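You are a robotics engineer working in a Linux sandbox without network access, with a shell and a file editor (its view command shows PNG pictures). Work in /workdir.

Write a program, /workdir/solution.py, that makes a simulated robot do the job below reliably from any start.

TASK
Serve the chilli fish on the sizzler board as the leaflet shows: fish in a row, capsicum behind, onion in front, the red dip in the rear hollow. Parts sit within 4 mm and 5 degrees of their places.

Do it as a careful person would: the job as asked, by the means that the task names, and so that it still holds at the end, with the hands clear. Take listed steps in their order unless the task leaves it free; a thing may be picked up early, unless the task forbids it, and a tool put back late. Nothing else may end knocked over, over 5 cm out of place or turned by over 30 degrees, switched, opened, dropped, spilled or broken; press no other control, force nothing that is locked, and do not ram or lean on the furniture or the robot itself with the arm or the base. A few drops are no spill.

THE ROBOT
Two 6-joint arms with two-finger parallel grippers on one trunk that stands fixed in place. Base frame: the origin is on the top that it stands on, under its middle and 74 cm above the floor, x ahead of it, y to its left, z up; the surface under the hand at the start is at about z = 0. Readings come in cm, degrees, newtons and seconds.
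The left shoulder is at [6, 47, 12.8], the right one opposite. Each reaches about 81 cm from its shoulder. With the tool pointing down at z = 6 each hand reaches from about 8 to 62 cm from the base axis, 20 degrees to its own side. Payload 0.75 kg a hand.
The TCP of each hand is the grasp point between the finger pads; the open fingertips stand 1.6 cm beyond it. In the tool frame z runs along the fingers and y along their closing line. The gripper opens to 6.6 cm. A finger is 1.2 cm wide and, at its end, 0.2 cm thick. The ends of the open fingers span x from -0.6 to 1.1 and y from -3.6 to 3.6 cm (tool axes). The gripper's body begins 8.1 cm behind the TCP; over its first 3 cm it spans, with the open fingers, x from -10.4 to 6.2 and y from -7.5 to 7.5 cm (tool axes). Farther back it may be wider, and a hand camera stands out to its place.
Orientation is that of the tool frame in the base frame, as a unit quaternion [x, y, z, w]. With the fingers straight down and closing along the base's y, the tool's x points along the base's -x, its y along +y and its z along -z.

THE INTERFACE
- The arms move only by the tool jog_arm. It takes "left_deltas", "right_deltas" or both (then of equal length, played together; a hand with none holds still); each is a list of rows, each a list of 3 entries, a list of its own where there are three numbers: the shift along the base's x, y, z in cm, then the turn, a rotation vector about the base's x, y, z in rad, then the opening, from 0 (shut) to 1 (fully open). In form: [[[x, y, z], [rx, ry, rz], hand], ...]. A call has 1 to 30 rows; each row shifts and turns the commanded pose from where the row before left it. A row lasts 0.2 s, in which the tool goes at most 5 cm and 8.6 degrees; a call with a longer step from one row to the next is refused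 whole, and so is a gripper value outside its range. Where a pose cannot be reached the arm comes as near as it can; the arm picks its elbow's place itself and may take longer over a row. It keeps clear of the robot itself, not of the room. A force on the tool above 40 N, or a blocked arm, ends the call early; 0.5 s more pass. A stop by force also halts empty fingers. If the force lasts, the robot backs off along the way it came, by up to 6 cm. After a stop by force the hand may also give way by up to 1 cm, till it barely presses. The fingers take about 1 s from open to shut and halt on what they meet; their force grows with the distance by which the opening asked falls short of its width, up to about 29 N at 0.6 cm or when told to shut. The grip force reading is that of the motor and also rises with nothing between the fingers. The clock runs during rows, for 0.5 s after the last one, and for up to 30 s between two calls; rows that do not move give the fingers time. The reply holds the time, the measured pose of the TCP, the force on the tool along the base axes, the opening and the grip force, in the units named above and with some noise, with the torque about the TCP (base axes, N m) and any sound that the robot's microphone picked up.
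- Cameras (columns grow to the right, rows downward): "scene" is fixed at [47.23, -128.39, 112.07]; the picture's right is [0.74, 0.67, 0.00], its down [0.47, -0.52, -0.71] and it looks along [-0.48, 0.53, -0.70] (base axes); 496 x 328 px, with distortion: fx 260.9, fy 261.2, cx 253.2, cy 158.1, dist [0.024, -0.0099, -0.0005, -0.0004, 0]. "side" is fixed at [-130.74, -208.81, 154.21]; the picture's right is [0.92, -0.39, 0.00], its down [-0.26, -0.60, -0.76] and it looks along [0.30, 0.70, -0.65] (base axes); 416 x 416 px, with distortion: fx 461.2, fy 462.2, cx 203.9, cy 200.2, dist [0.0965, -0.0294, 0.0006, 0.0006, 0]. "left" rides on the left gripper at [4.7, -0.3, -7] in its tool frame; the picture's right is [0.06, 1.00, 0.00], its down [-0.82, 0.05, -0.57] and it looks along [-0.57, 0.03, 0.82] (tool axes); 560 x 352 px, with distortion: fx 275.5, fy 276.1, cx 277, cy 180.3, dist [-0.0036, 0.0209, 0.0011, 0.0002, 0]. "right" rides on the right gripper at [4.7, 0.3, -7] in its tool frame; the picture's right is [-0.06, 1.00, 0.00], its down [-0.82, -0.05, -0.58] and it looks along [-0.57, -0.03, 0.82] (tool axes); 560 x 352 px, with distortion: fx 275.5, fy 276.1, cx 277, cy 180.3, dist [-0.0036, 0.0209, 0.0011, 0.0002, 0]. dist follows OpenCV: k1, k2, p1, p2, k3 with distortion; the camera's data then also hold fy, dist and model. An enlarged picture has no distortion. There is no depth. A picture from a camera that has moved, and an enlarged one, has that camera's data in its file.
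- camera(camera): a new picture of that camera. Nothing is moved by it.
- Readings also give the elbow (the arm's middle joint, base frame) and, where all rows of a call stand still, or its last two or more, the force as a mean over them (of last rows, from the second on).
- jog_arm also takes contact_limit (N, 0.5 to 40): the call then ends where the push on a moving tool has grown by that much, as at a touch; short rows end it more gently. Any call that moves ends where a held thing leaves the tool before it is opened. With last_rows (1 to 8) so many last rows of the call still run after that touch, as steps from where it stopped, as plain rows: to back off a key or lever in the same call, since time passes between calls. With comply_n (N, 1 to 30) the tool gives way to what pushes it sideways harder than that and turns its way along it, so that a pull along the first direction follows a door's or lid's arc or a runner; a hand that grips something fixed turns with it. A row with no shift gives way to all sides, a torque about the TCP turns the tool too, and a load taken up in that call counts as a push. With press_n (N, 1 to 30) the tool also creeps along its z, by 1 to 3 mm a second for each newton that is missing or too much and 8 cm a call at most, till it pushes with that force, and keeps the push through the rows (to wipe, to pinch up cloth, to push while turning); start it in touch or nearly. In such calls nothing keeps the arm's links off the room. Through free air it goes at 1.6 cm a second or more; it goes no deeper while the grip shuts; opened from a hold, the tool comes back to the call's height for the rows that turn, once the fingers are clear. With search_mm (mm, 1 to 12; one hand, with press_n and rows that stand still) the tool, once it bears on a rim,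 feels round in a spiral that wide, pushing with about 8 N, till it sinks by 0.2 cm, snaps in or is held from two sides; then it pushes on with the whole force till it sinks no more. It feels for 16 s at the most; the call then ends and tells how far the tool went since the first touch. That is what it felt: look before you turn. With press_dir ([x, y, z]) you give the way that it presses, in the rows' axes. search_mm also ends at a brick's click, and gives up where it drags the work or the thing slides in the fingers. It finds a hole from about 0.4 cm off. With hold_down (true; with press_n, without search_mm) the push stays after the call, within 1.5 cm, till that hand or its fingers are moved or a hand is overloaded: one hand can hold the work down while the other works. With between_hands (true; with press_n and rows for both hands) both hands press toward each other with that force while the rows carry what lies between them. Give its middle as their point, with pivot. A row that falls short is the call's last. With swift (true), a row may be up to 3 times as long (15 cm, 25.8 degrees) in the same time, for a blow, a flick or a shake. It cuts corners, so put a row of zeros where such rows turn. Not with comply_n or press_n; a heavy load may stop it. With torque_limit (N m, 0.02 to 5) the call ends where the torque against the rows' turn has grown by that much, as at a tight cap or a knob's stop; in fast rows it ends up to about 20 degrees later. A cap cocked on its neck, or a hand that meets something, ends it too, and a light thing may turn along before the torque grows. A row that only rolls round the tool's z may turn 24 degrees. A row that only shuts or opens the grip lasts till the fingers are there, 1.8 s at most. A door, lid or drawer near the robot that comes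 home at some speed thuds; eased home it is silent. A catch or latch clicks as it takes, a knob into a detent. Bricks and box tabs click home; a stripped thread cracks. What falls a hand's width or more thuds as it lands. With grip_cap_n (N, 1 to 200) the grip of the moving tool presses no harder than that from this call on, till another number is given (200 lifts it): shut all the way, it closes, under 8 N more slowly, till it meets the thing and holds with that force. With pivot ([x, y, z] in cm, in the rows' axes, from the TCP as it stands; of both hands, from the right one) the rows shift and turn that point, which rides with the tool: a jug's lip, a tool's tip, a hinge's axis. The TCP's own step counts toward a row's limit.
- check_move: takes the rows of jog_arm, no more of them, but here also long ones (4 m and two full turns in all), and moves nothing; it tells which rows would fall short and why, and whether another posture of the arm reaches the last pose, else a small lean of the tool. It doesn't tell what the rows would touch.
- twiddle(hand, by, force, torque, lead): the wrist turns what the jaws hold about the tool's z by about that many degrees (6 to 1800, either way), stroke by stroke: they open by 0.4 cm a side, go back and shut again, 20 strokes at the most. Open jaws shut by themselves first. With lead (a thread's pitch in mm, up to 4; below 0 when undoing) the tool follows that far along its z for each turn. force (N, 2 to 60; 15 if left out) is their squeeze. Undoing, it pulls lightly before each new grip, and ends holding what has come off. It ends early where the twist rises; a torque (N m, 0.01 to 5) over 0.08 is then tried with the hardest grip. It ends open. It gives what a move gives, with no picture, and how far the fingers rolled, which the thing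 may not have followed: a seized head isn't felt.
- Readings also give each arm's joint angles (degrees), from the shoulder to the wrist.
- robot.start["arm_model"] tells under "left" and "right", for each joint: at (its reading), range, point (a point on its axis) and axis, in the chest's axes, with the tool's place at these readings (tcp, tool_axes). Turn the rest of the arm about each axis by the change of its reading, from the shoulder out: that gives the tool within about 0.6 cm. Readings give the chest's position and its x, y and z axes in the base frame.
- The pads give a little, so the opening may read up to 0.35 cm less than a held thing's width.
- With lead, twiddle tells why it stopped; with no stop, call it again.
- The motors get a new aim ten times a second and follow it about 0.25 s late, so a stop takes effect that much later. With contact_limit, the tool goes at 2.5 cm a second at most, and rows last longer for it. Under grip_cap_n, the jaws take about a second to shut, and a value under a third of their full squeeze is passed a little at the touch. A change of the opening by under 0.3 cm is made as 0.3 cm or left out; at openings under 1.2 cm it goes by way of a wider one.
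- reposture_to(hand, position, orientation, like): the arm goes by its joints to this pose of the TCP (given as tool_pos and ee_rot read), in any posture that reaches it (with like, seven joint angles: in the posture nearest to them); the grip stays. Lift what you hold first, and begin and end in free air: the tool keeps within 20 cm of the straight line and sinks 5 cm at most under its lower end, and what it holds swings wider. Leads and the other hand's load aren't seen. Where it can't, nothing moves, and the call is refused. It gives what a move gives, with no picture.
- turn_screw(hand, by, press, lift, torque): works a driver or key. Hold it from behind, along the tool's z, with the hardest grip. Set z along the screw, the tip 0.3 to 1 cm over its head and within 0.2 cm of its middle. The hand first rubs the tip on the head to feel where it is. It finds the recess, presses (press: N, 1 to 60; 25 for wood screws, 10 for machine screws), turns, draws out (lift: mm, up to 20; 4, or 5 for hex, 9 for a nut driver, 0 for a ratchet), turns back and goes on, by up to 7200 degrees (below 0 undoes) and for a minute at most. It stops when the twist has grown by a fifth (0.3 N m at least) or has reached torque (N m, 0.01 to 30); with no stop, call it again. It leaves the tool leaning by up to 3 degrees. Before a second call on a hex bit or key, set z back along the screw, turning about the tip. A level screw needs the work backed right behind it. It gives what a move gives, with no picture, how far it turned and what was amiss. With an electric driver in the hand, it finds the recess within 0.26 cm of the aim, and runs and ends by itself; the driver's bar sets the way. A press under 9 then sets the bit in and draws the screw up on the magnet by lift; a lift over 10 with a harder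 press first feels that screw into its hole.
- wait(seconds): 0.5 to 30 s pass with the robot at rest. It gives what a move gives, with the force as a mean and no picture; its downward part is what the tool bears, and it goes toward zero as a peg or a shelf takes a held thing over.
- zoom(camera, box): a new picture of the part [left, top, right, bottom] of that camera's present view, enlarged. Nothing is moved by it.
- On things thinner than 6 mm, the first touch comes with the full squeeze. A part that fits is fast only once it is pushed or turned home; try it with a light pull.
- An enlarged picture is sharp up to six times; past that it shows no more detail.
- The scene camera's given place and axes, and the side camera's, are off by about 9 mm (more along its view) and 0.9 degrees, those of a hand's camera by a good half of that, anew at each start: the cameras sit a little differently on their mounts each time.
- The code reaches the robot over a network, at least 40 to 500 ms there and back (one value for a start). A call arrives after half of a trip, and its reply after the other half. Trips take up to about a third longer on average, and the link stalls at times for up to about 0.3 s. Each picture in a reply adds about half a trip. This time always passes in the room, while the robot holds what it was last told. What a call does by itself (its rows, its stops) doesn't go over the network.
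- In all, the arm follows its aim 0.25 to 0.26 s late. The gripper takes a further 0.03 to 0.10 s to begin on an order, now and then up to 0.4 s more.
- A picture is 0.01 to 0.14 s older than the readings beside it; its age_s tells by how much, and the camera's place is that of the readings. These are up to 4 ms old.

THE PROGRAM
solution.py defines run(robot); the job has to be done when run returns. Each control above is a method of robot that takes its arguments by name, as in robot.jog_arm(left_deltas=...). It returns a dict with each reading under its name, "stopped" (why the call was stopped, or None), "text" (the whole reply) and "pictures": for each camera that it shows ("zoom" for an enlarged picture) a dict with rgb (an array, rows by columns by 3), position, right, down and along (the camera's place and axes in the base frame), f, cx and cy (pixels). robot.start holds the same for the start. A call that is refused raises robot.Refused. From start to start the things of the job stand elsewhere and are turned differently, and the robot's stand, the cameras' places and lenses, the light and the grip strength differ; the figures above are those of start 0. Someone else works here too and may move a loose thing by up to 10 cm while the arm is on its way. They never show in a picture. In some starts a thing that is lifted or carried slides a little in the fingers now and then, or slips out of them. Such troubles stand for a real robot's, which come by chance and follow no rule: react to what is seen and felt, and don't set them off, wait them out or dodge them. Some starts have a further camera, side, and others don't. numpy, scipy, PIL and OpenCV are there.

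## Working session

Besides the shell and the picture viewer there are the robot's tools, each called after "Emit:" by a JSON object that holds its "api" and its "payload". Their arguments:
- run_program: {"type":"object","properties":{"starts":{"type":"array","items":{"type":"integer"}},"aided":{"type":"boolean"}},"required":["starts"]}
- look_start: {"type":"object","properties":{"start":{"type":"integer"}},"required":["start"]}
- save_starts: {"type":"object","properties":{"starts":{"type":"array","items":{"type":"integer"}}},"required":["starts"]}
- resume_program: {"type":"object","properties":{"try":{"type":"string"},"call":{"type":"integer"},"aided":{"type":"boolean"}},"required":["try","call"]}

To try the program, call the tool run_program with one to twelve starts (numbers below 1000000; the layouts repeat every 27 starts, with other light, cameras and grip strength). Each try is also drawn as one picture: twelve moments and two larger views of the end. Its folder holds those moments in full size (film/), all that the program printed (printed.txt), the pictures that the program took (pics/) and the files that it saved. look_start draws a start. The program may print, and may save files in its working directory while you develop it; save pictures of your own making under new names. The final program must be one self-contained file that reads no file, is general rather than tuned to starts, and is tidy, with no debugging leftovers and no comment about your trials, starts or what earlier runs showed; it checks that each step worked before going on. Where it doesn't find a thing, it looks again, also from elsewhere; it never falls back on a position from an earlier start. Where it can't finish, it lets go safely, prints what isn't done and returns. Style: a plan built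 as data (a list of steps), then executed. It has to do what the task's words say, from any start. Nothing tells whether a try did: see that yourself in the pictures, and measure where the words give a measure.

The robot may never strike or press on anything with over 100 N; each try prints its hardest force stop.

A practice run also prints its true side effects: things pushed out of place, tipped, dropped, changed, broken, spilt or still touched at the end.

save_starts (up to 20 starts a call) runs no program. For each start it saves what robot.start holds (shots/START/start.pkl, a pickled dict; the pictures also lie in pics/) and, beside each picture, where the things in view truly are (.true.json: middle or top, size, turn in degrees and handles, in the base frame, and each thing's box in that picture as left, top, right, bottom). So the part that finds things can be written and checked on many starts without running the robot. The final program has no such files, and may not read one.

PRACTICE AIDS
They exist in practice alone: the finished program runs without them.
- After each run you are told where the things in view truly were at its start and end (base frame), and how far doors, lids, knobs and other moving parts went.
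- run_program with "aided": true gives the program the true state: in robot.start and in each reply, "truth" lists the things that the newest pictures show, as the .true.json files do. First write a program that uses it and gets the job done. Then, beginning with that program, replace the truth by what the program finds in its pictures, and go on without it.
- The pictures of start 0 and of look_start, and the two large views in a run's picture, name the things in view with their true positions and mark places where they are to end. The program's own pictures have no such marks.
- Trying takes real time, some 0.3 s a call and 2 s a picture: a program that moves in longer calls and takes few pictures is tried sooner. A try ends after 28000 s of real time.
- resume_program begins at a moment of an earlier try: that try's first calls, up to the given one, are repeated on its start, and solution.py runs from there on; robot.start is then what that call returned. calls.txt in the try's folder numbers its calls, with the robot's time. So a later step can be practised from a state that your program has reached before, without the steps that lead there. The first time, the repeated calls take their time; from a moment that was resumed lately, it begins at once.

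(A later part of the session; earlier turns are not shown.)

```bash
cd /workdir; cat src/10_geom.py src/20_arm.py src/30_view.py
```

```text
import collections
import contextlib
import copy
import itertools

import cv2
import numpy as np
from scipy import ndimage
from scipy.spatial.transform import Rotation


# ------------------------------------------------------------------ geometry
# Poses are 4 x 4 matrices in cm; yaws are in degrees.

UP = np.array([0.0, 0.0, 1.0])
DOWN = np.diag([-1.0, 1.0, -1.0])


def turn(rotvec):
    return cv2.Rodrigues(np.asarray(rotvec, float))[0]


def rotvec_of(matrix):
    return Rotation.from_matrix(matrix[:3, :3]).as_rotvec()


def pose(position=(0, 0, 0), rotation=np.eye(3)):
    result = np.eye(4)
    result[:3, :3], result[:3, 3] = rotation, position
    return result


def flat(x=0.0, y=0.0, z=0.0, yaw=0.0):
    """The pose of something that stands level."""
    return pose((x, y, z), turn(UP * np.radians(yaw)))


def inverse(frame):
    return pose(-frame[:3, :3].T @ frame[:3, 3], frame[:3, :3].T)


def place(frame, points):
    return np.asarray(points, float) @ frame[:3, :3].T + frame[:3, 3]


def moved(frames, shift):
    result = np.array(frames)
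    result[..., :3, 3] += shift
    return result


def offset(frame, goal):
    """Shift and rotation vector from one pose to another, along the base axes."""
    return np.r_[goal[:3, 3] - frame[:3, 3], cv2.Rodrigues(goal[:3, :3] @ frame[:3, :3].T)[0].ravel()]


def apart(first, second):
    """The level distance between two poses."""
    return np.linalg.norm(first[:2, 3] - second[:2, 3])


def shifted(frame, step):
    """A pose moved by a shift and a rotation vector about its origin, both along the base axes."""
    return pose(frame[:3, 3] + step[:3], turn(step[3:]) @ frame[:3, :3])


def yaw_of(frame):
    return np.degrees(np.arctan2(frame[1, 0] - frame[0, 1], frame[0, 0] + frame[1, 1]))


def tilt_of(frame):
    return np.degrees(np.arccos(np.clip(frame[2, 2], -1, 1)))


def levelled(frame, pivot):
    """A pose set level by turning it about one of its points."""
    return flat(*place(frame, pivot), yaw_of(frame)) @ pose(-np.asarray(pivot, float))


def wrap(angle, period=360.0):
    return (angle + period / 2) % period - period / 2


def twist(first, second):
    """By how many degrees two poses are turned against each other."""
    return abs(wrap(yaw_of(first) - yaw_of(second)))


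def unit(vectors):
    return vectors / (np.linalg.norm(vectors, axis=-1, keepdims=True) + 1e-12)


def at_height(points, z):
    return np.c_[points, np.zeros(len(points)) + z]


def tool_pose(position, yaw=0.0, lean=0.0):
    """Fingers down, the camera looking toward yaw; lean tips the fingers that way."""
    return pose(position, turn(UP * np.radians(yaw)) @ turn([0, -np.radians(lean), 0]) @ DOWN)


# ------------------------------------------------------------------ the arms

JOINTS = [0, 1, 3, 4, 5, 6]
FULL_GAP = 6.6
FULL_SPAN = 59.3
FULL_TURN = 75.3
FULL_PITCH = 119.0
STILL = [[0, 0, 0], [0, 0, 0]]


class Trouble(Exception):
    """A step did not work; the message says why."""


def camera_pose(picture):
    axes = np.transpose([picture["right"], picture["down"], picture["along"]])
    return pose(picture["position"], Rotation.from_matrix(axes).as_matrix())


class Arm:
    """One arm. Its pose follows from the readings, the calibrated joint bias and the drift seen on the spot."""

    def __init__(self, robot, side):
        self.robot, self.side = robot, side
        self.sign = 1 if side == "left" else -1
        model = robot.start["arm_model"][side]
        chest = np.array(robot.start["chest position"], float)
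        self.rest = np.radians(model["at"])[JOINTS]
        self.range = np.radians(model["range"])[JOINTS]
        self.points = np.array(model["point"])[JOINTS] + chest
        self.axes = unit(np.array(model["axis"], float)[JOINTS])
        self.tool = pose(model["tcp"] + chest, Rotation.from_matrix(np.transpose(model["tool_axes"])).as_matrix())
        self.shoulder = self.points[1]
        self.upper, self.fore, self.hand = np.linalg.norm(
            np.diff([*self.points[[1, 2, 4]], self.tool[:3, 3]], axis=0), axis=1)
        self.bias = np.zeros(6)
        self.drift = np.eye(4)
        self.slack = np.zeros(6)
        self.grip = 1.0
        self.read(robot.start)
        self.given_mount = inverse(self.pose) @ camera_pose(robot.start["pictures"][side])
        self.mount = self.given_mount

    def forward(self, q):
        """The tool's pose, and a point and the axis of each joint."""
        frame, points, axes = np.eye(4), [], []
        for point, axis, angle in zip(self.points, self.axes, q - self.rest):
            points.append(frame[:3, :3] @ point + frame[:3, 3])
            axes.append(frame[:3, :3] @ axis)
            rotation = turn(axis * angle)
            frame = frame @ pose(point - rotation @ point, rotation)
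        return frame @ self.tool, np.array(points), np.array(axes)

    def solve(self, goal, q):
        """Joint angles for a pose, and whether they reach it within the joints' limits."""
        q = np.array(q, float)
        for _ in range(40):
            frame, points, axes = self.forward(q)
            error = offset(frame, goal) * [1, 1, 1, 20, 20, 20]
            if np.abs(error).max() < 1e-3:
                break
            jacobian = np.vstack([np.cross(axes, frame[:3, 3] - points).T, 20 * axes.T])
            step = np.linalg.solve(jacobian.T @ jacobian + 0.05 * np.eye(6), jacobian.T @ error)
            q += step * min(1, 0.3 / np.abs(step).max())
        return q, np.minimum(q - self.range[:, 0], self.range[:, 1] - q).min() > 0.01 and np.abs(error).max() < 0.03

    def behind(self, tools, distance):
        """The point that lies so far up the hand, seen from the shoulder."""
        return tools[..., :3, 3] - distance * tools[..., :3, 2] - self.shoulder

    def wrist(self, tools):
        """For poses: how far the wrist is from the shoulder, and by how many degrees it is bent and rolled."""
        wrist = self.behind(tools, self.hand)
        span = np.linalg.norm(wrist, axis=-1, keepdims=True)
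        bend = np.arccos(np.clip((span ** 2 + self.fore ** 2 - self.upper ** 2) / (2 * span * self.fore), -1, 1))
        slope = np.arcsin(wrist[..., 2:] / span) - bend
        forearm = np.concatenate([unit(wrist[..., :2]) * np.cos(slope), np.sin(slope)], -1)
        x, y, z = np.moveaxis((forearm[..., None] * tools[..., :3, :3]).sum(-2), -1, 0)
        return span[..., 0], np.degrees(np.arccos(np.clip(z, -1, 1))), np.degrees(np.arctan2(-y, -x))

    def overturn(self, tools):
        """By how many degrees poses would turn the shoulder too far inward."""
        return -self.sign * self.bearing(tools, self.hand) - np.degrees(self.bias[0]) - FULL_TURN

    def strain(self, tools):
        """How near poses are to the edge of the reach: 0 well inside, 1 at the edge, infinite beyond."""
        span, pitch, roll = self.wrist(tools)
        near = 15.9 + 2.7 * np.minimum(1, 2 * np.abs(np.sin(np.radians(roll))))
        body = np.linalg.norm(self.behind(tools, 9)[..., :2], axis=-1)
        worst = 1 + np.max([(span - FULL_SPAN) / 5, (pitch - FULL_PITCH) / 14, (20 - pitch) / 15,
                            (np.abs(roll) - 160) / 20, (near - body) / 3, self.overturn(tools) / 8], axis=0)
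        return np.where(worst > 1, np.inf, np.maximum(worst, 0) ** 2)

    def drawn_in(self, tool):
        """A pose moved toward the shoulder, away from it or round it till the arm reaches it. A load shortens it."""
        back = self.sign * np.radians(max(self.overturn(tool), 0)) * np.cross(UP, self.behind(tool, self.hand))
        steps = np.arange(-400, 201) / 20
        tools = moved([tool] * len(steps), back + steps[:, None] * unit(self.behind(tool, 9) * [1, 1, 0]))
        span, pitch, _ = self.wrist(tools)
        body = np.linalg.norm(self.behind(tools, 9)[:, :2], axis=1)
        excess = [10 * (span + (self.grip == 0) - FULL_SPAN), 10 * (18.6 - body), 1.5 * (pitch - FULL_PITCH - 2)]
        return tools[(np.maximum(excess, 0).sum(0) + np.abs(steps)).argmin()]

    def bearing(self, tools, distance=0):
        x, y, _ = np.moveaxis(self.behind(tools, distance), -1, 0)
        return np.degrees(np.arctan2(y, x))

    def way(self, goal, step):
        """Poses along the straight way to a pose, turning the way round that the wrist can."""
        ends = self.pose, goal
        rough = [self.bearing(tool, self.hand) + self.wrist(tool)[2] for tool in ends]
        yaws = [yaw + wrap(yaw_of(tool @ pose(rotation=DOWN)) - yaw) for tool, yaw in zip(ends, rough)]
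        leans = [rotvec_of(inverse(tool_pose(UP, yaw)) @ tool) for tool, yaw in zip(ends, yaws)]
        rolls = [yaw - self.bearing(tool) for tool, yaw in zip(ends, yaws)]
        spots = [tool[:3, 3] for tool in ends]
        angle = abs(yaws[1] - yaws[0]) + np.degrees(np.linalg.norm(leans[1] - leans[0]))
        count = int(np.ceil(max(np.linalg.norm(spots[1] - spots[0]) / step, angle / min(6.0, 3 * step), 1)))
        tools = []
        for share in np.arange(count + 1) / count:
            spot, roll, lean = (a + share * (b - a) for a, b in (spots, rolls, leans))
            tools.append(tool_pose(spot, roll + self.bearing(pose(spot))) @ pose(rotation=turn(lean)))
        return tools

    def read(self, reply):
        side = self.side
        read = pose(reply[side + "_tool_pos"], Rotation.from_quat(reply[side + "_ee_rot"]).as_matrix())
        self.reading = self.solve(read, np.radians(reply[side + "_joint angles"])[JOINTS])[0]
        self.gap = reply[side + "_finger_gap"]
        self.force = np.array(reply[side + "_contact_force"])
        self.reply = reply

    @property
    def pose(self):
        return self.drift @ self.forward(self.reading + self.bias)[0]

    def send(self, rows, **options):
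        reply = self.robot.jog_arm(**{self.side + "_deltas": rows}, **options)
        self.read(reply)
        return reply["stopped"]

    def dead_band(self, q):
        """By how much the command leads each joint in the middle of its dead band, and half that band's width."""
        reach = np.hypot(*(self.forward(q)[1][4] - self.shoulder)[:2])
        return (np.radians([0, -0.1 - 0.025 * reach, -0.45, 0, 0, 0]),
                np.radians([0.09, 0.18 + 0.02 * reach, 0.31, 0.03, 0.06, 0.07]))

    def follow(self, tools, rest=1):
        """Passes through poses, leading each joint by its friction, then stands still for some rows."""
        before, slack, run, rows = self.reading, self.slack, np.zeros(6), []
        sag, band = self.dead_band(before)
        aim = self.forward(before + sag + slack * band)[0]
        for tool in tools:
            q, reached = self.solve(inverse(self.drift) @ tool, before + self.bias)
            if not reached:
                raise Trouble("a pose is out of the %s arm's reach" % self.side)
            q -= self.bias
            push = np.clip((q - before) / np.radians(0.08), -1, 1)
            slack = slack + np.abs(push) * (np.sign(push) - slack)
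            run = np.where(run * push > -1e-9, run, 0) + q - before
            sag, band = self.dead_band(q)
            step = offset(aim, self.forward(q + sag + slack * band)[0])
            pieces = int(max(np.linalg.norm(step[:3]) / 4.8, np.linalg.norm(step[3:]) / 0.145)) + 1
            rows += [[list(step[:3] / pieces), list(step[3:] / pieces), self.grip]] * pieces
            aim, before = shifted(aim, step), q
        rows += [STILL + [self.grip]] * rest
        for first in range(0, len(rows), 30):
            stopped = self.send(rows[first:first + 30])
            if stopped:
                self.slack = np.ones(6) * [0, 1, 1, 0, 0, 0]
                raise Trouble("the %s arm was stopped (%s)" % (self.side, stopped))
        excess = self.reading - before
        run = np.degrees(run + excess)
        self.slack = np.where((run * slack > 0.15) | (np.abs(run) > 1), np.sign(run), np.clip(slack - excess / band, -1, 1))

    def eased(self, goal):
        """A goal without a last small lift, which the shoulder's friction would spoil."""
        rise = goal[2, 3] - self.pose[2, 3]
        return moved(goal, -rise * UP) if 0 < rise < 0.3 else goal

    def miss(self, goal):
        return np.abs(offset(self.pose, self.eased(goal)) * [1, 1, 1, 6, 6, 6]).max()

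    def go(self, goal, step=3.0, within=1.0, tries=3, press=np.inf):
        """Moves straight to a pose, by step cm a row, and tries again till it is within so many cm or presses down."""
        for _ in range(tries):
            self.follow(self.way(self.eased(goal), step)[1:], 1 if within > 0.3 else 4)
            if self.miss(goal) < within or self.force[2] > press:
                break
        if self.miss(goal) > within + 1.2:
            raise Trouble("the %s hand does not get where it should" % self.side)

    def glide(self, goal, step):
        """Moves straight toward a pose, as far as the arm reaches."""
        self.follow([self.drawn_in(tool) for tool in self.way(goal, step)[1:]])

    def set_gap(self, gap, **options):
        self.grip = float(np.clip(gap / FULL_GAP, 0, 1))
        self.send([STILL + [self.grip]] * 3, **options)

    def open(self):
        if self.grip < 1:
            self.set_gap(FULL_GAP)

    def look(self):
        return View(self.robot.camera(camera=self.side)["pictures"][self.side], self)


# ------------------------------------------------------------------ pictures

# One shut finger in the tool frame: up its outer edge, the tip's corners, up its inner edge.
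FINGER = np.array([[1.595, 1.715, -2.027], [0.916, 0.1, 1.473], [0.916, 0, 1.473],
                   [-0.073, 0, 1.473], [-2.318, 0.626, -4.527]])
KNUCKLE = np.array([[2.3, 0.15, -3.85], [2.3, 9.0, -3.85], [0.5, 9.0, -5.5], [0.5, 0.15, -5.5]])


def finger_points(points, gap, side):
    return (points + [0, gap / 2, 0]) * [1, side, 1]


def ramp(values, low, high):
    return np.clip((values - low) / (high - low), 0, 1)


def sample(image, pixels, outside=None):
    options = {"mode": "nearest"} if outside is None else {"cval": outside}
    return ndimage.map_coordinates(image, [pixels[..., 1], pixels[..., 0]], np.float32, order=1, **options)


class View:
    """A hand camera's picture without distortion, with the camera's place and colour maps."""

    def __init__(self, picture, arm):
        self.arm, self.gap = arm, arm.gap
        self.focal, self.centre = picture["f"], np.array([picture["cx"], picture["cy"]])
        lens = np.array([[self.focal, 0, self.centre[0]], [0, picture.get("fy", self.focal), self.centre[1]], [0, 0, 1]])
        ideal = lens.copy()
        ideal[1, 1] = self.focal
        self.size = picture["rgb"].shape[1::-1]
        maps = cv2.initUndistortRectifyMap(lens, np.array(picture.get("dist", [0] * 5), float), None, ideal,
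                                           self.size, cv2.CV_32FC1)
        rgb = cv2.remap(np.ascontiguousarray(picture["rgb"]), *maps, cv2.INTER_LINEAR, borderMode=cv2.BORDER_REPLICATE)
        self.pixels = rgb
        self.reading = arm.solve(camera_pose(picture) @ inverse(arm.given_mount), arm.reading)[0]
        self.maps = {}
        self.update()

    def update(self):
        """Takes up the arm's present calibration and drift."""
        self.tool = self.arm.drift @ self.arm.forward(self.reading + self.arm.bias)[0]
        self.frame = self.tool @ self.arm.mount
        mask = np.zeros(self.size[::-1], np.uint8)
        for side in (1, -1):
            edge = self.project(place(self.tool, finger_points(FINGER, self.gap, side)))
            outline = [edge[1] + 9 * (edge[0] - edge[1]), *edge[1:4], edge[3] + 9 * (edge[4] - edge[3])]
            cv2.fillPoly(mask, [np.int32(outline)], 1)
            cv2.fillPoly(mask, [np.int32(self.project(place(self.tool, finger_points(KNUCKLE, self.gap, side))))], 1)
        self.hidden = cv2.dilate(mask, np.ones((7, 7), np.uint8))

    @property
    def eye(self):
        return self.frame[:3, 3]

    def local(self, points):
        return (points - self.eye) @ self.frame[:3, :3]

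    def project(self, points):
        local = self.local(points)
        return local[..., :2] / np.maximum(local[..., 2:], 0.5) * self.focal + self.centre

    def ground(self, pixels, z):
        """Where the rays through pixels meet the level z."""
        flat_rays = (np.asarray(pixels, float) - self.centre) / self.focal
        rays = flat_rays @ self.frame[:3, :2].T + self.frame[:3, 2]
        return self.eye + rays * ((z - self.eye[2]) / np.minimum(rays[..., 2:], -0.02))

    def sees(self, points):
        return sample(self.hidden, self.project(points), 1) < 0.5

    def slope(self, points, normals):
        """How fast the pixels of points move along their normals as the points move."""
        local = self.local(points)
        depth = np.maximum(local[:, 2:], 0.5)
        rates = np.c_[normals, -(normals * local[:, :2]).sum(1, keepdims=True) / depth] * self.focal / depth
        return rates @ self.frame[:3, :3].T

    def normals(self, points, tangents):
        """Unit vectors in the picture across an edge: outward, for an outline that runs anticlockwise."""
        along = unit(self.project(points + 0.01 * tangents) - self.project(points))
        return np.c_[-along[:, 1], along[:, 0]]

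    def colour(self, name):
        if name not in self.maps:
            self.maps = {name: np.float32(COLOURS[name](Tones(self)))}
        return self.maps[name]


class Tones:
    """The ratios of a view's colours, which do not change with brightness."""

    def __init__(self, view):
        self.rgb, self.hidden = cv2.GaussianBlur(np.float32(view.pixels), (0, 0), 0.8), view.hidden
        red, green, blue = cv2.split(np.log(self.rgb + 8))
        self.warm = red - blue                                  # follows the colour of the light
        self.pink = red - green + 0.6 * (blue - green)          # hardly depends on it
        self.yellow = green - blue
        self.light = green


def wood_map(tones):
    """Warmer than the table top, which is what the palest part of a picture shows."""
    lit = (tones.hidden < 0.5) & (tones.light > np.log(50)) & (tones.light < np.log(245)) & (np.abs(tones.pink) < 0.2)
    pale = np.clip(np.percentile(tones.warm[lit], 12), 0.1, 0.5) if lit.sum() > 500 else 0.3
    return 1.5 * ramp(tones.warm, pale, pale + 0.8) * ramp(tones.pink, -0.3, -0.15)


def disc(size):
    return cv2.getStructuringElement(cv2.MORPH_ELLIPSE, (size, size))


def closed(field, size=9):
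    """Fills the streaks that highlights cut into a colour."""
    return cv2.morphologyEx(field, cv2.MORPH_CLOSE, disc(size))


def hue_map(tones, weights, low):
    """A weighted sum of red, green and blue, as a share of the most that is near."""
    field = tones.rgb @ np.float32(weights)
    most = cv2.blur(cv2.dilate(field, np.ones((31, 31), np.uint8)), (31, 31))
    return closed(ramp(field / np.maximum(most, 15), low, 0.85))


def deep_map(field):
    """Much lower than what lies round it."""
    return ramp(closed(field, 61) - field, 0.4, 0.8)


def steel_map(tones):
    """Darker than the table top, and less warm than wood."""
    return -1.2 * ramp(tones.warm, 0.45, 1.05) - np.log(tones.rgb[..., 0] + 8)


def grey_map(tones):
    """Less red than wood, whether it shines or not; a thin, bright rim counts most."""
    rim = cv2.morphologyEx(np.log(tones.rgb[..., 2] + 8), cv2.MORPH_TOPHAT, disc(7))
    grey = -3 * np.clip(tones.pink, -0.05, 0.3) - 1.2 * ramp(tones.warm, 0.3, 1.05)
    return grey + 0.8 * rim - 0.25 * np.log(tones.rgb[..., 0] + 8)


def tray_map(tones):
    """Less warm than what lies round it."""
    warm = np.clip(tones.warm, -0.1, 0.6)
    return ramp(cv2.GaussianBlur(warm, (0, 0), 12) - cv2.GaussianBlur(warm, (0, 0), 1.5), -0.025, 0.025)


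def onion_map(tones):
    """More purple than the picture at large, as both the skin and the pale flesh are."""
    lit = ramp(tones.rgb[..., 0], 45, 65) * (tones.hidden < 0.5)
    purple = cv2.GaussianBlur(0.6 * tones.pink - 0.44 * tones.yellow, (0, 0), 1.0)
    ground = np.clip(np.percentile(purple[lit > 0.5], 75), -0.08, 0.05) if (lit > 0.5).sum() > 500 else 0.0
    flesh = ramp(purple - ground, 0.02, 0.12) * lit * ramp(-tones.yellow, -0.3, -0.2)
    return closed(np.maximum(flesh, ramp(tones.pink, 0.35, 0.5) * ramp(-tones.yellow, -0.05, 0.05)), 5)


def band(values, low, high, soft=0.05):
    return ramp(values, low - soft, low + soft) * ramp(-values, -high - soft, -high + soft)


COLOURS = {
    # Maps that fall off sharply at a thing's edge.
    "wood": wood_map,
    "pale": lambda tones: ramp(-cv2.GaussianBlur(tones.warm, (0, 0), 1), -0.65, 0) * 5,
    "dark": lambda tones: ramp(-tones.rgb.max(2), -140, 0) * 1.5,
    "red": lambda tones: hue_map(tones, (1, -1.6, 0.6), -0.1),
    "crimson": lambda tones: hue_map(tones, (1, -2.2, 1.2), -0.1),
    "purple": lambda tones: hue_map(tones, (0.6, -1.4, 0.8), 0.1),
    "green": lambda tones: hue_map(tones, (-1, 1, 0), 0.1),
    "bright red": lambda tones: ramp(tones.pink, 0.5, 0.95),
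    "flesh": lambda tones: closed(tones.yellow, 7) * 2,
    "pith": lambda tones: np.log(tones.rgb[..., 2] + 8) * 1.5,
    "leaf": lambda tones: ramp(tones.rgb[..., 1], 0, 200) * 1.5 * ramp(-tones.pink, -0.15, 0.0),
    "steel": steel_map,
    "grey": grey_map,
    "light": lambda tones: tones.light,
    # Maps that tell the kinds of things apart.
    "is wood": lambda tones: ramp(wood_map(tones), 0, 0.85),
    "is tray": tray_map,
    "is leaf": lambda tones: band(tones.pink, -0.7, -0.08, 0.03),
    "is fish": lambda tones: closed(ramp(tones.pink, 0.25, 0.35) * ramp(tones.yellow, 0.0, 0.1), 5),
    "is capsicum": lambda tones: closed(ramp(-tones.pink, 0.23, 0.42), 5),
    "is onion": onion_map,
    "is chilli": lambda tones: ramp(tones.pink, 0.7, 0.85) * ramp(tones.yellow, 0.0, 0.1),
    "is soy": lambda tones: deep_map(tones.light) * band(tones.pink, 0.1, 0.45),
    "is lime": lambda tones: closed(band(tones.pink, -1.0, -0.12, 0.03), 5),
    "is handle": lambda tones: deep_map(-steel_map(tones)) * band(tones.pink, -0.15, 0.15),
    "is cloth": lambda tones: ramp(tones.yellow, 0.6, 0.8) * band(tones.pink, -0.7, 0.2),
}


def find_edges(view, field, points, normals, reach, blocked=None):
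    """Seeks where a map falls off along the normals. Gives which points are in view, which were found, and where."""
    pixels = view.project(points)
    steps = np.arange(-reach - 1, reach + 1.01, 0.5)
    lines = pixels[:, None] + steps[:, None] * normals[:, None]
    covered = sample(view.hidden if blocked is None else blocked, lines, 1) > 0.05
    fall = -np.gradient(sample(field, lines), axis=1) * 2
    fall[ndimage.maximum_filter1d(covered, 3, axis=1)] = 0
    best = (fall * (1 - 0.5 * np.abs(steps) / (reach + 1))).argmax(1)
    rows = np.arange(len(best))
    peak = fall[rows, best]
    weights = np.clip(fall - 0.5 * peak[:, None], 0, None) * (np.abs(steps - steps[best, None]) < 3)
    shift = (weights * steps).sum(1) / (weights.sum(1) + 1e-9)
    near_cover = ndimage.maximum_filter1d(covered, 7, axis=1)
    visible = ~near_cover[:, len(steps) // 2]
    found = (peak > 0.06) & ~near_cover[rows, best] & (best > 0) & (best < len(steps) - 1)
    return visible, found, pixels + shift[:, None] * normals


def robust_step(jacobian, errors, scale, prior_errors, prior_sigma):
    """One Gauss-Newton step that discounts pixel errors beyond scale and keeps near a prior."""
    weights = 1 / (1 + (errors / scale) ** 2) / max(scale, 1.5) ** 2
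    stiffness = 1 / np.asarray(prior_sigma, float) ** 2
    normal = jacobian.T @ (jacobian * weights[:, None]) + np.diag(stiffness)
    return -np.linalg.solve(normal, jacobian.T @ (weights * errors) + stiffness * prior_errors)
```

```bash
cd /workdir; cat src/40_shapes.py src/45_sight.py src/50_calib.py
```

```text
# ------------------------------------------------------------------ shapes

def table(text, columns):
    return np.array(text.split(), float).reshape(-1, columns) / 100


def circle(radius, count=48):
    angles = np.linspace(0, 2 * np.pi, count + 1)
    return radius * np.c_[np.cos(angles), np.sin(angles)]


def resample(polygon, spacing):
    """Evenly spaced points round a polygon, and their tangents."""
    loop = np.vstack([polygon, polygon[:1]])
    way = np.r_[0, np.cumsum(np.linalg.norm(np.diff(loop, axis=0), axis=1))]
    marks = np.arange(spacing / 2, way[-1], spacing)
    before, points, after = (np.transpose([np.interp((marks + shift) % way[-1], way, axis) for axis in loop.T])
                             for shift in (-0.1, 0, 0.1))
    return points, unit(after - before)


def rounded_box(length, width, radius):
    arcs = [circle(radius, 32)[8 * k:8 * k + 9] + [x * (length / 2 - radius), y * (width / 2 - radius)]
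            for k, (x, y) in enumerate(((1, 1), (-1, 1), (-1, -1), (1, -1)))]
    return np.vstack(arcs)


def block(x, y, z):
    return np.stack(np.meshgrid(x, y, z), -1).reshape(-1, 3).astype(float)


def toward_eye(points, eye, z):
    """Where the lines from points to the eye pass the level z."""
    return points + (eye - points) * ((z - points[:, 2:]) / (eye[2] - points[:, 2:]))


class Shape:
    """The look of a thing, in a frame whose origin lies under the thing's middle.

    outline() tells what a view should show of its edge: points of the shape, and their outward normals in
    the picture. Its fringe is by how many pixels its colour reaches beyond that edge.
    """
    colour, fringe = None, 0.0

    def colour_at(self, frame):
        return self.colour


class Patch(Shape):
    """A level patch of one colour."""

    def __init__(self, polygon, z, colour, spacing=0.5, fringe=0.0):
        points, tangents = resample(polygon, spacing)
        self.points, self.tangents = at_height(points, z), at_height(tangents, 0)
        self.colour, self.fringe = colour, fringe

    def shown(self, eye):
        return self.points, self.tangents

    def outline(self, view, frame):
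        points, tangents = self.shown(place(inverse(frame), view.eye))
        return points, view.normals(place(frame, points), tangents @ frame[:3, :3].T)


class Slab(Patch):
    """An upright slab: of a side that faces the camera, the lower edge bounds it."""

    def shown(self, eye):
        facing = ((eye - self.points) * np.cross(self.tangents, UP)).sum(1) > 0
        return self.points * np.where(facing[:, None], [1, 1, 0], 1), self.tangents


class Leaf(Patch):
    """The cabbage leaf, as far as the dish's wall lets it show."""

    def shown(self, eye):
        clear = (np.abs(toward_eye(self.points, eye, 2.0)[:, :2]) < [11.0, 6.6]).all(1)
        return self.points[clear], self.tangents[clear]


class Dip(Patch):
    """The surface of a dip, as far as it shows through the mouth of its glass."""
    radius, level, top = 2.43, 2.5, 3.4

    def __init__(self, mouth, colour, fringe):
        super().__init__(circle(self.radius), self.level, colour, 0.3, fringe)
        self.mouth, self.rim = mouth, Patch(circle(mouth), self.top, colour, 0.3)

    def shown(self, eye):
        far = np.hypot(*toward_eye(self.points, eye, self.top)[:, :2].T) < self.mouth
        near = np.hypot(*toward_eye(self.rim.points, eye, self.level)[:, :2].T) < self.radius
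        return np.r_[self.points[far], self.rim.points[near]], np.r_[self.tangents[far], self.rim.tangents[near]]


class Skin(Shape):
    """A curved surface of one colour: a grid whose rows run anticlockwise and follow each other upward."""

    def __init__(self, grid, colour, fringe):
        self.points, self.colour, self.fringe = np.reshape(grid, (-1, 3)), colour, fringe
        index = np.arange(len(self.points)).reshape(np.shape(grid)[:2])
        self.faces = np.stack([index[:-1, :-1], index[:-1, 1:], index[1:, 1:], index[1:, :-1]], -1).reshape(-1, 4)

    def outline(self, view, frame):
        pixels, count = np.clip(view.project(place(frame, self.points)), -2000, 2000), len(self.points)
        first, second = (pixels[self.faces[:, k + 2]] - pixels[self.faces[:, k]] for k in (0, 1))
        faces = self.faces[first[:, 0] * second[:, 1] < first[:, 1] * second[:, 0]]
        mask = np.zeros(view.size[::-1], np.uint8)
        for corners in np.int32(np.round(pixels * 16))[faces]:
            cv2.fillConvexPoly(mask, corners, 1, shift=4)
        start, end = faces.ravel(), np.roll(faces, -1, 1).ravel()
        along = pixels[end] - pixels[start]
        normals = unit(along @ [[0, 1], [-1, 0]])
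        keep = ~np.isin(start * count + end, end * count + start) & (np.linalg.norm(along, axis=1) > 0.5)
        keep &= sample(mask, (pixels[start] + pixels[end]) / 2 + 2 * normals, 0) == 0
        return (self.points[start[keep]] + self.points[end[keep]]) / 2, normals[keep]


# A fish piece's radii as shares of an ellipsoid's: 40 round each of 8 latitudes.
FISH_RADII = table("""
    113 120 123 132 138 130 122 120 117 111 104 102 100 101 104 109 115 117 115 114
    111 115 118 114 117 120 121 116 106 109 115 113 114 120 134 132 120 114 110 106
     97 107 112 114 128 125 116 112 104  98  95  95  92  95  98 100 101 101 100 100
     97  97  97 100 104 105 106 104  98  95  98 100 104 117 125 120 113 105 100  96
     87  92  99 101 105 105 100  98  92  90  90  91  91  93  93  93  97  98  97  94
     89  88  88  90  94  99  98  99  91  88  90  93  97 120 123 106 103  99  93  90
     86  86  92  96  98  97  94  95  92  93  93  96  93  92  94  95  98 100  99 102
     96  90  91  89  98 106 104 103  96  90  92  93  95  99 104 101  95  93  91  87
     87  89  94 100 102 100 100 102 102 102  99  98  91  97 100 101 104 116 113 104
    102  94  94  93 100 114 118 114 108  96  98 100 104 106 103 102  98  95  92  87
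     95 102 108 111 109 110 115 120 113 108 107 104  96 100 102 104 110 114 121 119
    103 100  99  99 101 107 110 110 110 104  99 102 109 113 111 105 102 100  98  96
    111 113 115 120 122 126 125 121 115 108 102  99  97 101 105 108 113 118 123 121
    111 109 107 106 104 102 103 103 105 106 102  99 102 107 109 107 109 109 109 110
    105 106 107 108 109 110 110 109 107 104 102 100  98  99 101 103 105 107 110 109
    106 104 103 102 101 100 100 101 102 102 101 100 101 102 103 102 103 104 104 105
""", 40)

LEAF_EDGE = table("""
     927 -309   918 -192   940 -117   974   83   984  205   959  244   891  303   884  323   882  373   869  394
     847  407   737  427   716  447   690  490   646  510   465  507   315  534   160  544  -176  540  -292  525
    -431  494  -638  497  -667  487  -731  441  -860  427  -885  417  -899  398  -894  306  -942  243  -956  198
    -890 -172  -898 -209  -927 -272  -932 -307  -911 -341  -845 -383  -828 -447  -802 -470  -755 -478  -633 -471
    -595 -478  -518 -509  -463 -517  -152 -497   177 -504   406 -532   488 -533   545 -520   627 -486   731 -479
     776 -469   798 -448   804 -390   812 -376   900 -338
""", 2)


class Fish(Skin):
    """A fish piece. On the board its colour has to be told from the wood's."""

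    def __init__(self):
        latitudes = np.radians([-90, -54, -42, -28, -12, 4, 19, 33, 48, 66, 90])
        radii = np.r_[np.outer([1.0, 1.22], np.ones(40)), FISH_RADII, np.full((1, 40), 0.95)]
        radii = np.pad(radii, ((0, 0), (0, 1)), "wrap")
        sphere = np.array([at_height(circle(np.cos(angle), 40), np.sin(angle)) for angle in latitudes])
        super().__init__(sphere * radii[..., None] * [2.3, 1.55, 1.22] + [0.01, 0.04, 1.22], "red", -1.0)

    def colour_at(self, frame):
        return "crimson" if 1.95 < frame[2, 3] < 2.3 else "red"


CHUNK_CORNERS = np.array([[-1.23, -0.93], [1.21, -1.23], [-1.905, 0.99], [1.905, 1.23]])


def chunk_arch(length=1.0, top=1.705, fall=0.885):
    """The skin of a vegetable chunk arches over its four corners."""
    narrow, wide = (np.linspace(*ends, 13) for ends in (CHUNK_CORNERS[:2], CHUNK_CORNERS[2:]))
    arch = top - fall * np.linspace(-1, 1, 13) ** 2
    return np.array([at_height(row * [length, 1], arch) for row in np.linspace(narrow, wide, 8)])


def chunk_body(colour):
    """A whole chunk: a tube of skin and inner face, shut at both ends."""
    skin, inner = chunk_arch(), chunk_arch(0.87, 1.0, 0.83)
    skin, inner = (np.r_[(skin + inner)[:1] / 2, face, (skin + inner)[-1:] / 2] for face in (skin, inner))
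    return Skin(np.hstack([skin, inner[:, ::-1], skin[:, :1]]), colour, 0.0)


class Posed(Shape):
    """A shape at some pose in its frame."""

    def __init__(self, shape, lie):
        self.shape, self.lie, self.colour, self.fringe = shape, lie, shape.colour, shape.fringe

    def outline(self, view, frame):
        points, normals = self.shape.outline(view, frame @ self.lie)
        return place(self.lie, points), normals


class Spoon(Shape):
    """Its handle stands out on a pale ground. On the board its sides mirror the wood, and the bowl stands out."""
    colour, fringe = "steel", 0.5

    def __init__(self):
        square = resample(np.array([[-20, -4], [20, -4], [20, 4], [-20, 4]]), 2)[0] / [20, 4]
        square = np.vstack([square, square[:1]])
        profile = (0.08, 0), (0, 0.2), (0, 1.22), (0.15, 1.42), (0.665, 1.42)
        self.handle = Skin([at_height(square * [4.335 - inset, 0.665 - inset] + [5.035, 0], z) for inset, z in profile],
                           self.colour, self.fringe)
        self.top = Patch(rounded_box(8.65, 1.23, 0.2) + [4.96, 0], 1.25, self.colour, 0.4)
        self.bowl = Patch(circle(1.0)[3:-3] * [2.8, 2.0] + [-6.63, 0], 1.2, self.colour, 0.4)

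    def colour_at(self, frame):
        return "grey" if frame[2, 3] > 0.9 else "steel"

    def outline(self, view, frame):
        parts = (self.top, self.bowl) if self.colour_at(frame) == "grey" else (self.handle,)
        return [np.vstack(rows) for rows in zip(*(part.outline(view, frame) for part in parts))]


BOARD_SHAPE = Slab(rounded_box(36.6, 22.0, 1.3), 2.0, "wood")
BOWL_SHAPE = Patch(circle(1.0) * [2.7, 1.9] + [-6.7, 0], 1.0, "light")


# ------------------------------------------------------------------ finding and measuring

Match = collections.namedtuple("Match", "points normals pixels expected")
Fit = collections.namedtuple("Fit", "frame share count doubt")


def match_outline(shape, colour, frame, view, reach, blocked=None):
    """Pairs the outline of a shape at a pose with the edges of a colour that a view shows near it."""
    points, normals = shape.outline(view, frame)
    visible, found, pixels = find_edges(view, view.colour(colour), place(frame, points), normals, reach, blocked)
    return Match(points[found], normals[found], pixels[found], visible.sum())


def cover(view, clouds):
    """The pixels behind the fingers and behind other things, which are given as convex clouds of points."""
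    mask = np.zeros(view.hidden.shape, np.uint8)
    for cloud in clouds:
        if view.local(cloud)[:, 2].mean() > 2:
            cv2.fillConvexPoly(mask, cv2.convexHull(np.int32(np.clip(view.project(cloud), -20000, 20000))), 1)
    return np.maximum(view.hidden, cv2.dilate(mask, np.ones((5, 5), np.uint8)))


def fit(shape, views, guess, sigma, reach=0.5, others=(), pivot=(0, 0, 0)):
    """The pose at which a shape's outline lies on the edges in some views, within reach cm of a guess.

    sigma tells how far the guess may be off at the shape's pivot: three shifts and three turns (rad).
    The result also tells what share of the outline in view fits, how many of its points are in view,
    and by how many cm a pixel's error could move the pivot sideways.
    """
    frame, about, fringe, colour = guess, pose(pivot), shape.fringe, shape.colour_at(guess)
    scales = [view.focal / np.linalg.norm(view.eye - place(guess, pivot)) for view in views]
    covers = [cover(view, others) for view in views]
    for width in (reach, reach, reach / 2, min(reach / 3, 0.2), 0.12):
        reaches = [max(3, round(width * scale)) for scale in scales]
        matches = [match_outline(shape, colour, frame, *sight) for sight in zip(views, reaches, covers)]
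        for _ in range(2):
            blocks, errors = [], []
            for view, match in zip(views, matches):
                points = place(frame, match.points)
                slope = view.slope(points, match.normals)
                blocks.append(np.c_[slope, np.cross(points - place(frame, pivot), slope), np.ones(len(points))])
                errors.append(((view.project(points) - match.pixels) * match.normals).sum(1) + fringe)
            errors = np.concatenate(errors)
            prior = np.r_[offset(guess @ about, frame @ about), fringe - shape.fringe]
            step = robust_step(np.vstack(blocks), errors, max(reaches) / 3, prior, [*sigma, 0.4])
            frame, fringe = shifted(frame @ about, step[:6]) @ inverse(about), fringe + step[6]
    fitting = np.exp(-0.5 * (errors / max(1.3, 0.06 * max(scales))) ** 2)
    jacobian = np.vstack(blocks) * fitting[:, None]
    spread = np.linalg.inv(jacobian.T @ jacobian + np.diag(np.r_[sigma, 0.4] ** -2))[:2, :2]
    count = sum(match.expected for match in matches)
    return Fit(frame, fitting.sum() / max(count, 20), count, np.linalg.norm(spread, 2) ** 0.5)


def best(fits, enough):
    """Goes through fits till the share is enough. A later one is preferred only if it is clearly better."""
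    found = None
    for other in fits:
        if found is None or other.share > found.share + 0.07:
            found = other
        if found.share > enough:
            break
    return found


class Trace(Shape):
    """The outline of a thing just as one view showed it. It holds for later views from the same side."""

    def __init__(self, shape, view, frame, others):
        self.colour = shape.colour_at(frame)
        match = match_outline(shape, self.colour, frame, view, 4, cover(view, others))
        rays = at_height((match.pixels - view.centre) / view.focal, 1)
        self.points = place(inverse(frame) @ view.frame, rays * view.local(place(frame, match.points))[:, 2:])
        self.normals = match.normals

    def outline(self, view, frame):
        return self.points, self.normals


def edge_strength(shape, views, frame):
    """How clearly an outline shows as an edge, whether the inside is the darker or the lighter."""
    strengths = [0.0]
    for view in views:
        points, normals = shape.outline(view, frame)
        points = place(frame, points)
        steps = np.arange(-4, 4.1)[:, None] * view.focal / np.linalg.norm(view.eye - frame[:3, 3]) / 12
        lines = view.project(points)[:, None] + steps * normals[:, None]
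        strengths += list(np.abs(np.diff(sample(view.colour(shape.colour), lines))).max(1)[view.sees(points)])
    return np.percentile(strengths, 35)


class Overhead:
    """A map of one colour seen from above, pieced together from views."""
    cell = 0.4
    grid = np.stack(np.broadcast_arrays(*np.meshgrid(np.arange(8, 62, cell), np.arange(-72, 76, cell)), 0.0), -1)

    def __init__(self, views, colour, heights):
        points = self.grid + np.asarray(heights)[..., None] * UP
        total, self.seen = np.zeros(points.shape[:2]), np.zeros(points.shape[:2])
        for view in views:
            pixels = view.project(points)
            steep = np.clip(unit(view.eye - points)[..., 2] - 0.45, 0, 1)
            weight = (sample(view.hidden, pixels, 1) < 0.5) * steep ** 4
            total += weight * sample(view.colour(colour), pixels)
            self.seen += weight
        self.value = total / (self.seen + 1e-12)

    def find(self, length, width, yaws, count, border=1.1):
        """The level poses at which the colour best fills a box and not its border, each with its score up to 1."""
        votes = np.float32(np.where(self.seen > 1e-7, 2 * self.value - 1, 0 if length > 15 else -1))
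        half = int((np.hypot(length, width) / 2 + border) / self.cell) + 2
        grid = np.stack(np.meshgrid(*[np.arange(-half, half + 1) * self.cell] * 2), -1)
        radius, scores = min(length / 2, width / 2, 2.5), []
        for yaw in yaws:
            local = np.abs(grid @ flat(yaw=yaw)[:2, :2]) - [length / 2 - radius, width / 2 - radius]
            beyond = np.linalg.norm(np.maximum(local, 0), axis=-1) + np.minimum(local.max(-1), 0) - radius
            inside, outside = (beyond < 0) & (beyond > -3), (beyond > border / 3) & (beyond < border * 4 / 3)
            kernel = np.float32(inside / inside.sum() - outside / outside.sum()) / 2
            scores.append(cv2.filter2D(votes, -1, kernel, borderType=cv2.BORDER_CONSTANT))
        best, turns, found = np.max(scores, 0), np.argmax(scores, 0), []
        for _ in range(count):
            spot = np.unravel_index(best.argmax(), best.shape)
            found.append((flat(*self.grid[spot][:2], 0, yaws[turns[spot]]), best[spot]))
            best[np.linalg.norm(self.grid - self.grid[spot], axis=-1) < max(2.6, length / 2)] = -1
        return found


# ------------------------------------------------------------------ calibration

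def finger_edges(gap):
    points, tangents = [], []
    for side in (1, -1):
        corners = finger_points(FINGER, gap, side)
        for start, count, low, high in ((0, 20, 0, 0.96), (2, 6, 0.2, 0.8), (3, 24, 0.03, 1)):
            edge = corners[start + 1] - corners[start]
            points.append(corners[start] + np.linspace(low, high, count)[:, None] * edge)
            tangents.append(np.tile(edge * side, (count, 1)))
    return np.vstack(points), np.vstack(tangents)


def calibrate_mount(arm, views):
    """Finds how the camera sits on the hand from the fingers' edges. Tells what share of them fit."""
    points, tangents = finger_edges(views[0].gap)
    dark = np.min([view.colour("dark") for view in views], axis=0)
    view, nothing = copy.copy(views[0]), np.zeros(dark.shape, np.uint8)
    view.frame = arm.given_mount
    normals, soft = view.normals(points, tangents), cv2.GaussianBlur(dark, (0, 0), 2)
    grid = np.arange(-1.2, 1.21, 0.15)
    shifts = np.stack(np.meshgrid(grid, grid, 1.4 * grid), -1).reshape(-1, 3)
    pixels = view.project(points - shifts[:, None])
    contrast = (sample(soft, pixels - 4 * normals) - sample(soft, pixels + 4 * normals)).sum(1)
    view.frame = moved(view.frame, shifts[contrast.argmax()])
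    for reach in (8, 5, 3, 3):
        normals = view.normals(points, tangents)
        visible, found, pixels = find_edges(view, dark, points, normals, reach, nothing)
        for _ in range(3):
            errors = ((view.project(points) - pixels) * normals).sum(1)[found]
            slope = view.slope(points, normals)[found]
            jacobian = -np.c_[slope, np.cross(points[found] - view.eye, slope)]
            step = robust_step(jacobian / 0.5, errors / 0.5, reach / 2, offset(arm.given_mount, view.frame),
                               [0.45] * 3 + [0.007] * 3)
            view.frame = shifted(view.frame, step)
    arm.mount = view.frame
    return (np.abs(errors) < 1).sum() / max(visible.sum(), 1)


def calibrate_joints(views, board):
    """Fits the arms' joint biases and the board's pose to the board's outline in all views."""
    arms = list({view.arm.side: view.arm for view in views}.values())
    sigma = np.r_[np.tile(np.radians([1.2, 0.7, 0.7, 3, 2, 4]), len(arms)), 5, 5, 0.3]
    for reach in (24, 24, 16, 10, 6, 4, 3):
        matches = [match_outline(BOARD_SHAPE, "wood", board, view, reach) for view in views]
        for _ in range(3):
            blocks, errors = [], []
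            for view, match in zip(views, matches):
                points = place(board, match.points)
                slope = view.slope(points, match.normals)
                _, joints, axes = view.arm.forward(view.reading + view.arm.bias)
                block = np.zeros((len(points), len(sigma)))
                column = 6 * arms.index(view.arm)
                block[:, column:column + 6] = -(np.cross(axes, points[:, None] - joints) * slope[:, None]).sum(2)
                block[:, -3:] = np.c_[slope[:, :2], np.cross(points - board[:3, 3], slope)[:, 2]]
                blocks.append(block)
                errors.append(((view.project(points) - match.pixels) * match.normals).sum(1))
            prior = np.r_[np.concatenate([arm.bias for arm in arms]), 0, 0, 0]
            step = robust_step(np.vstack(blocks), np.concatenate(errors), max(reach / 4, 1.0), prior, sigma)
            for arm, change in zip(arms, step[:-3].reshape(-1, 6)):
                arm.bias = arm.bias + change
            board = shifted(board, np.r_[step[-3:-1], 0, 0, 0, step[-1]])
            for view in views:
                view.update()
    shares = [(np.abs(error) < 2).sum() / max(match.expected, 1) for error, match in zip(errors, matches)]
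    return board, shares
```

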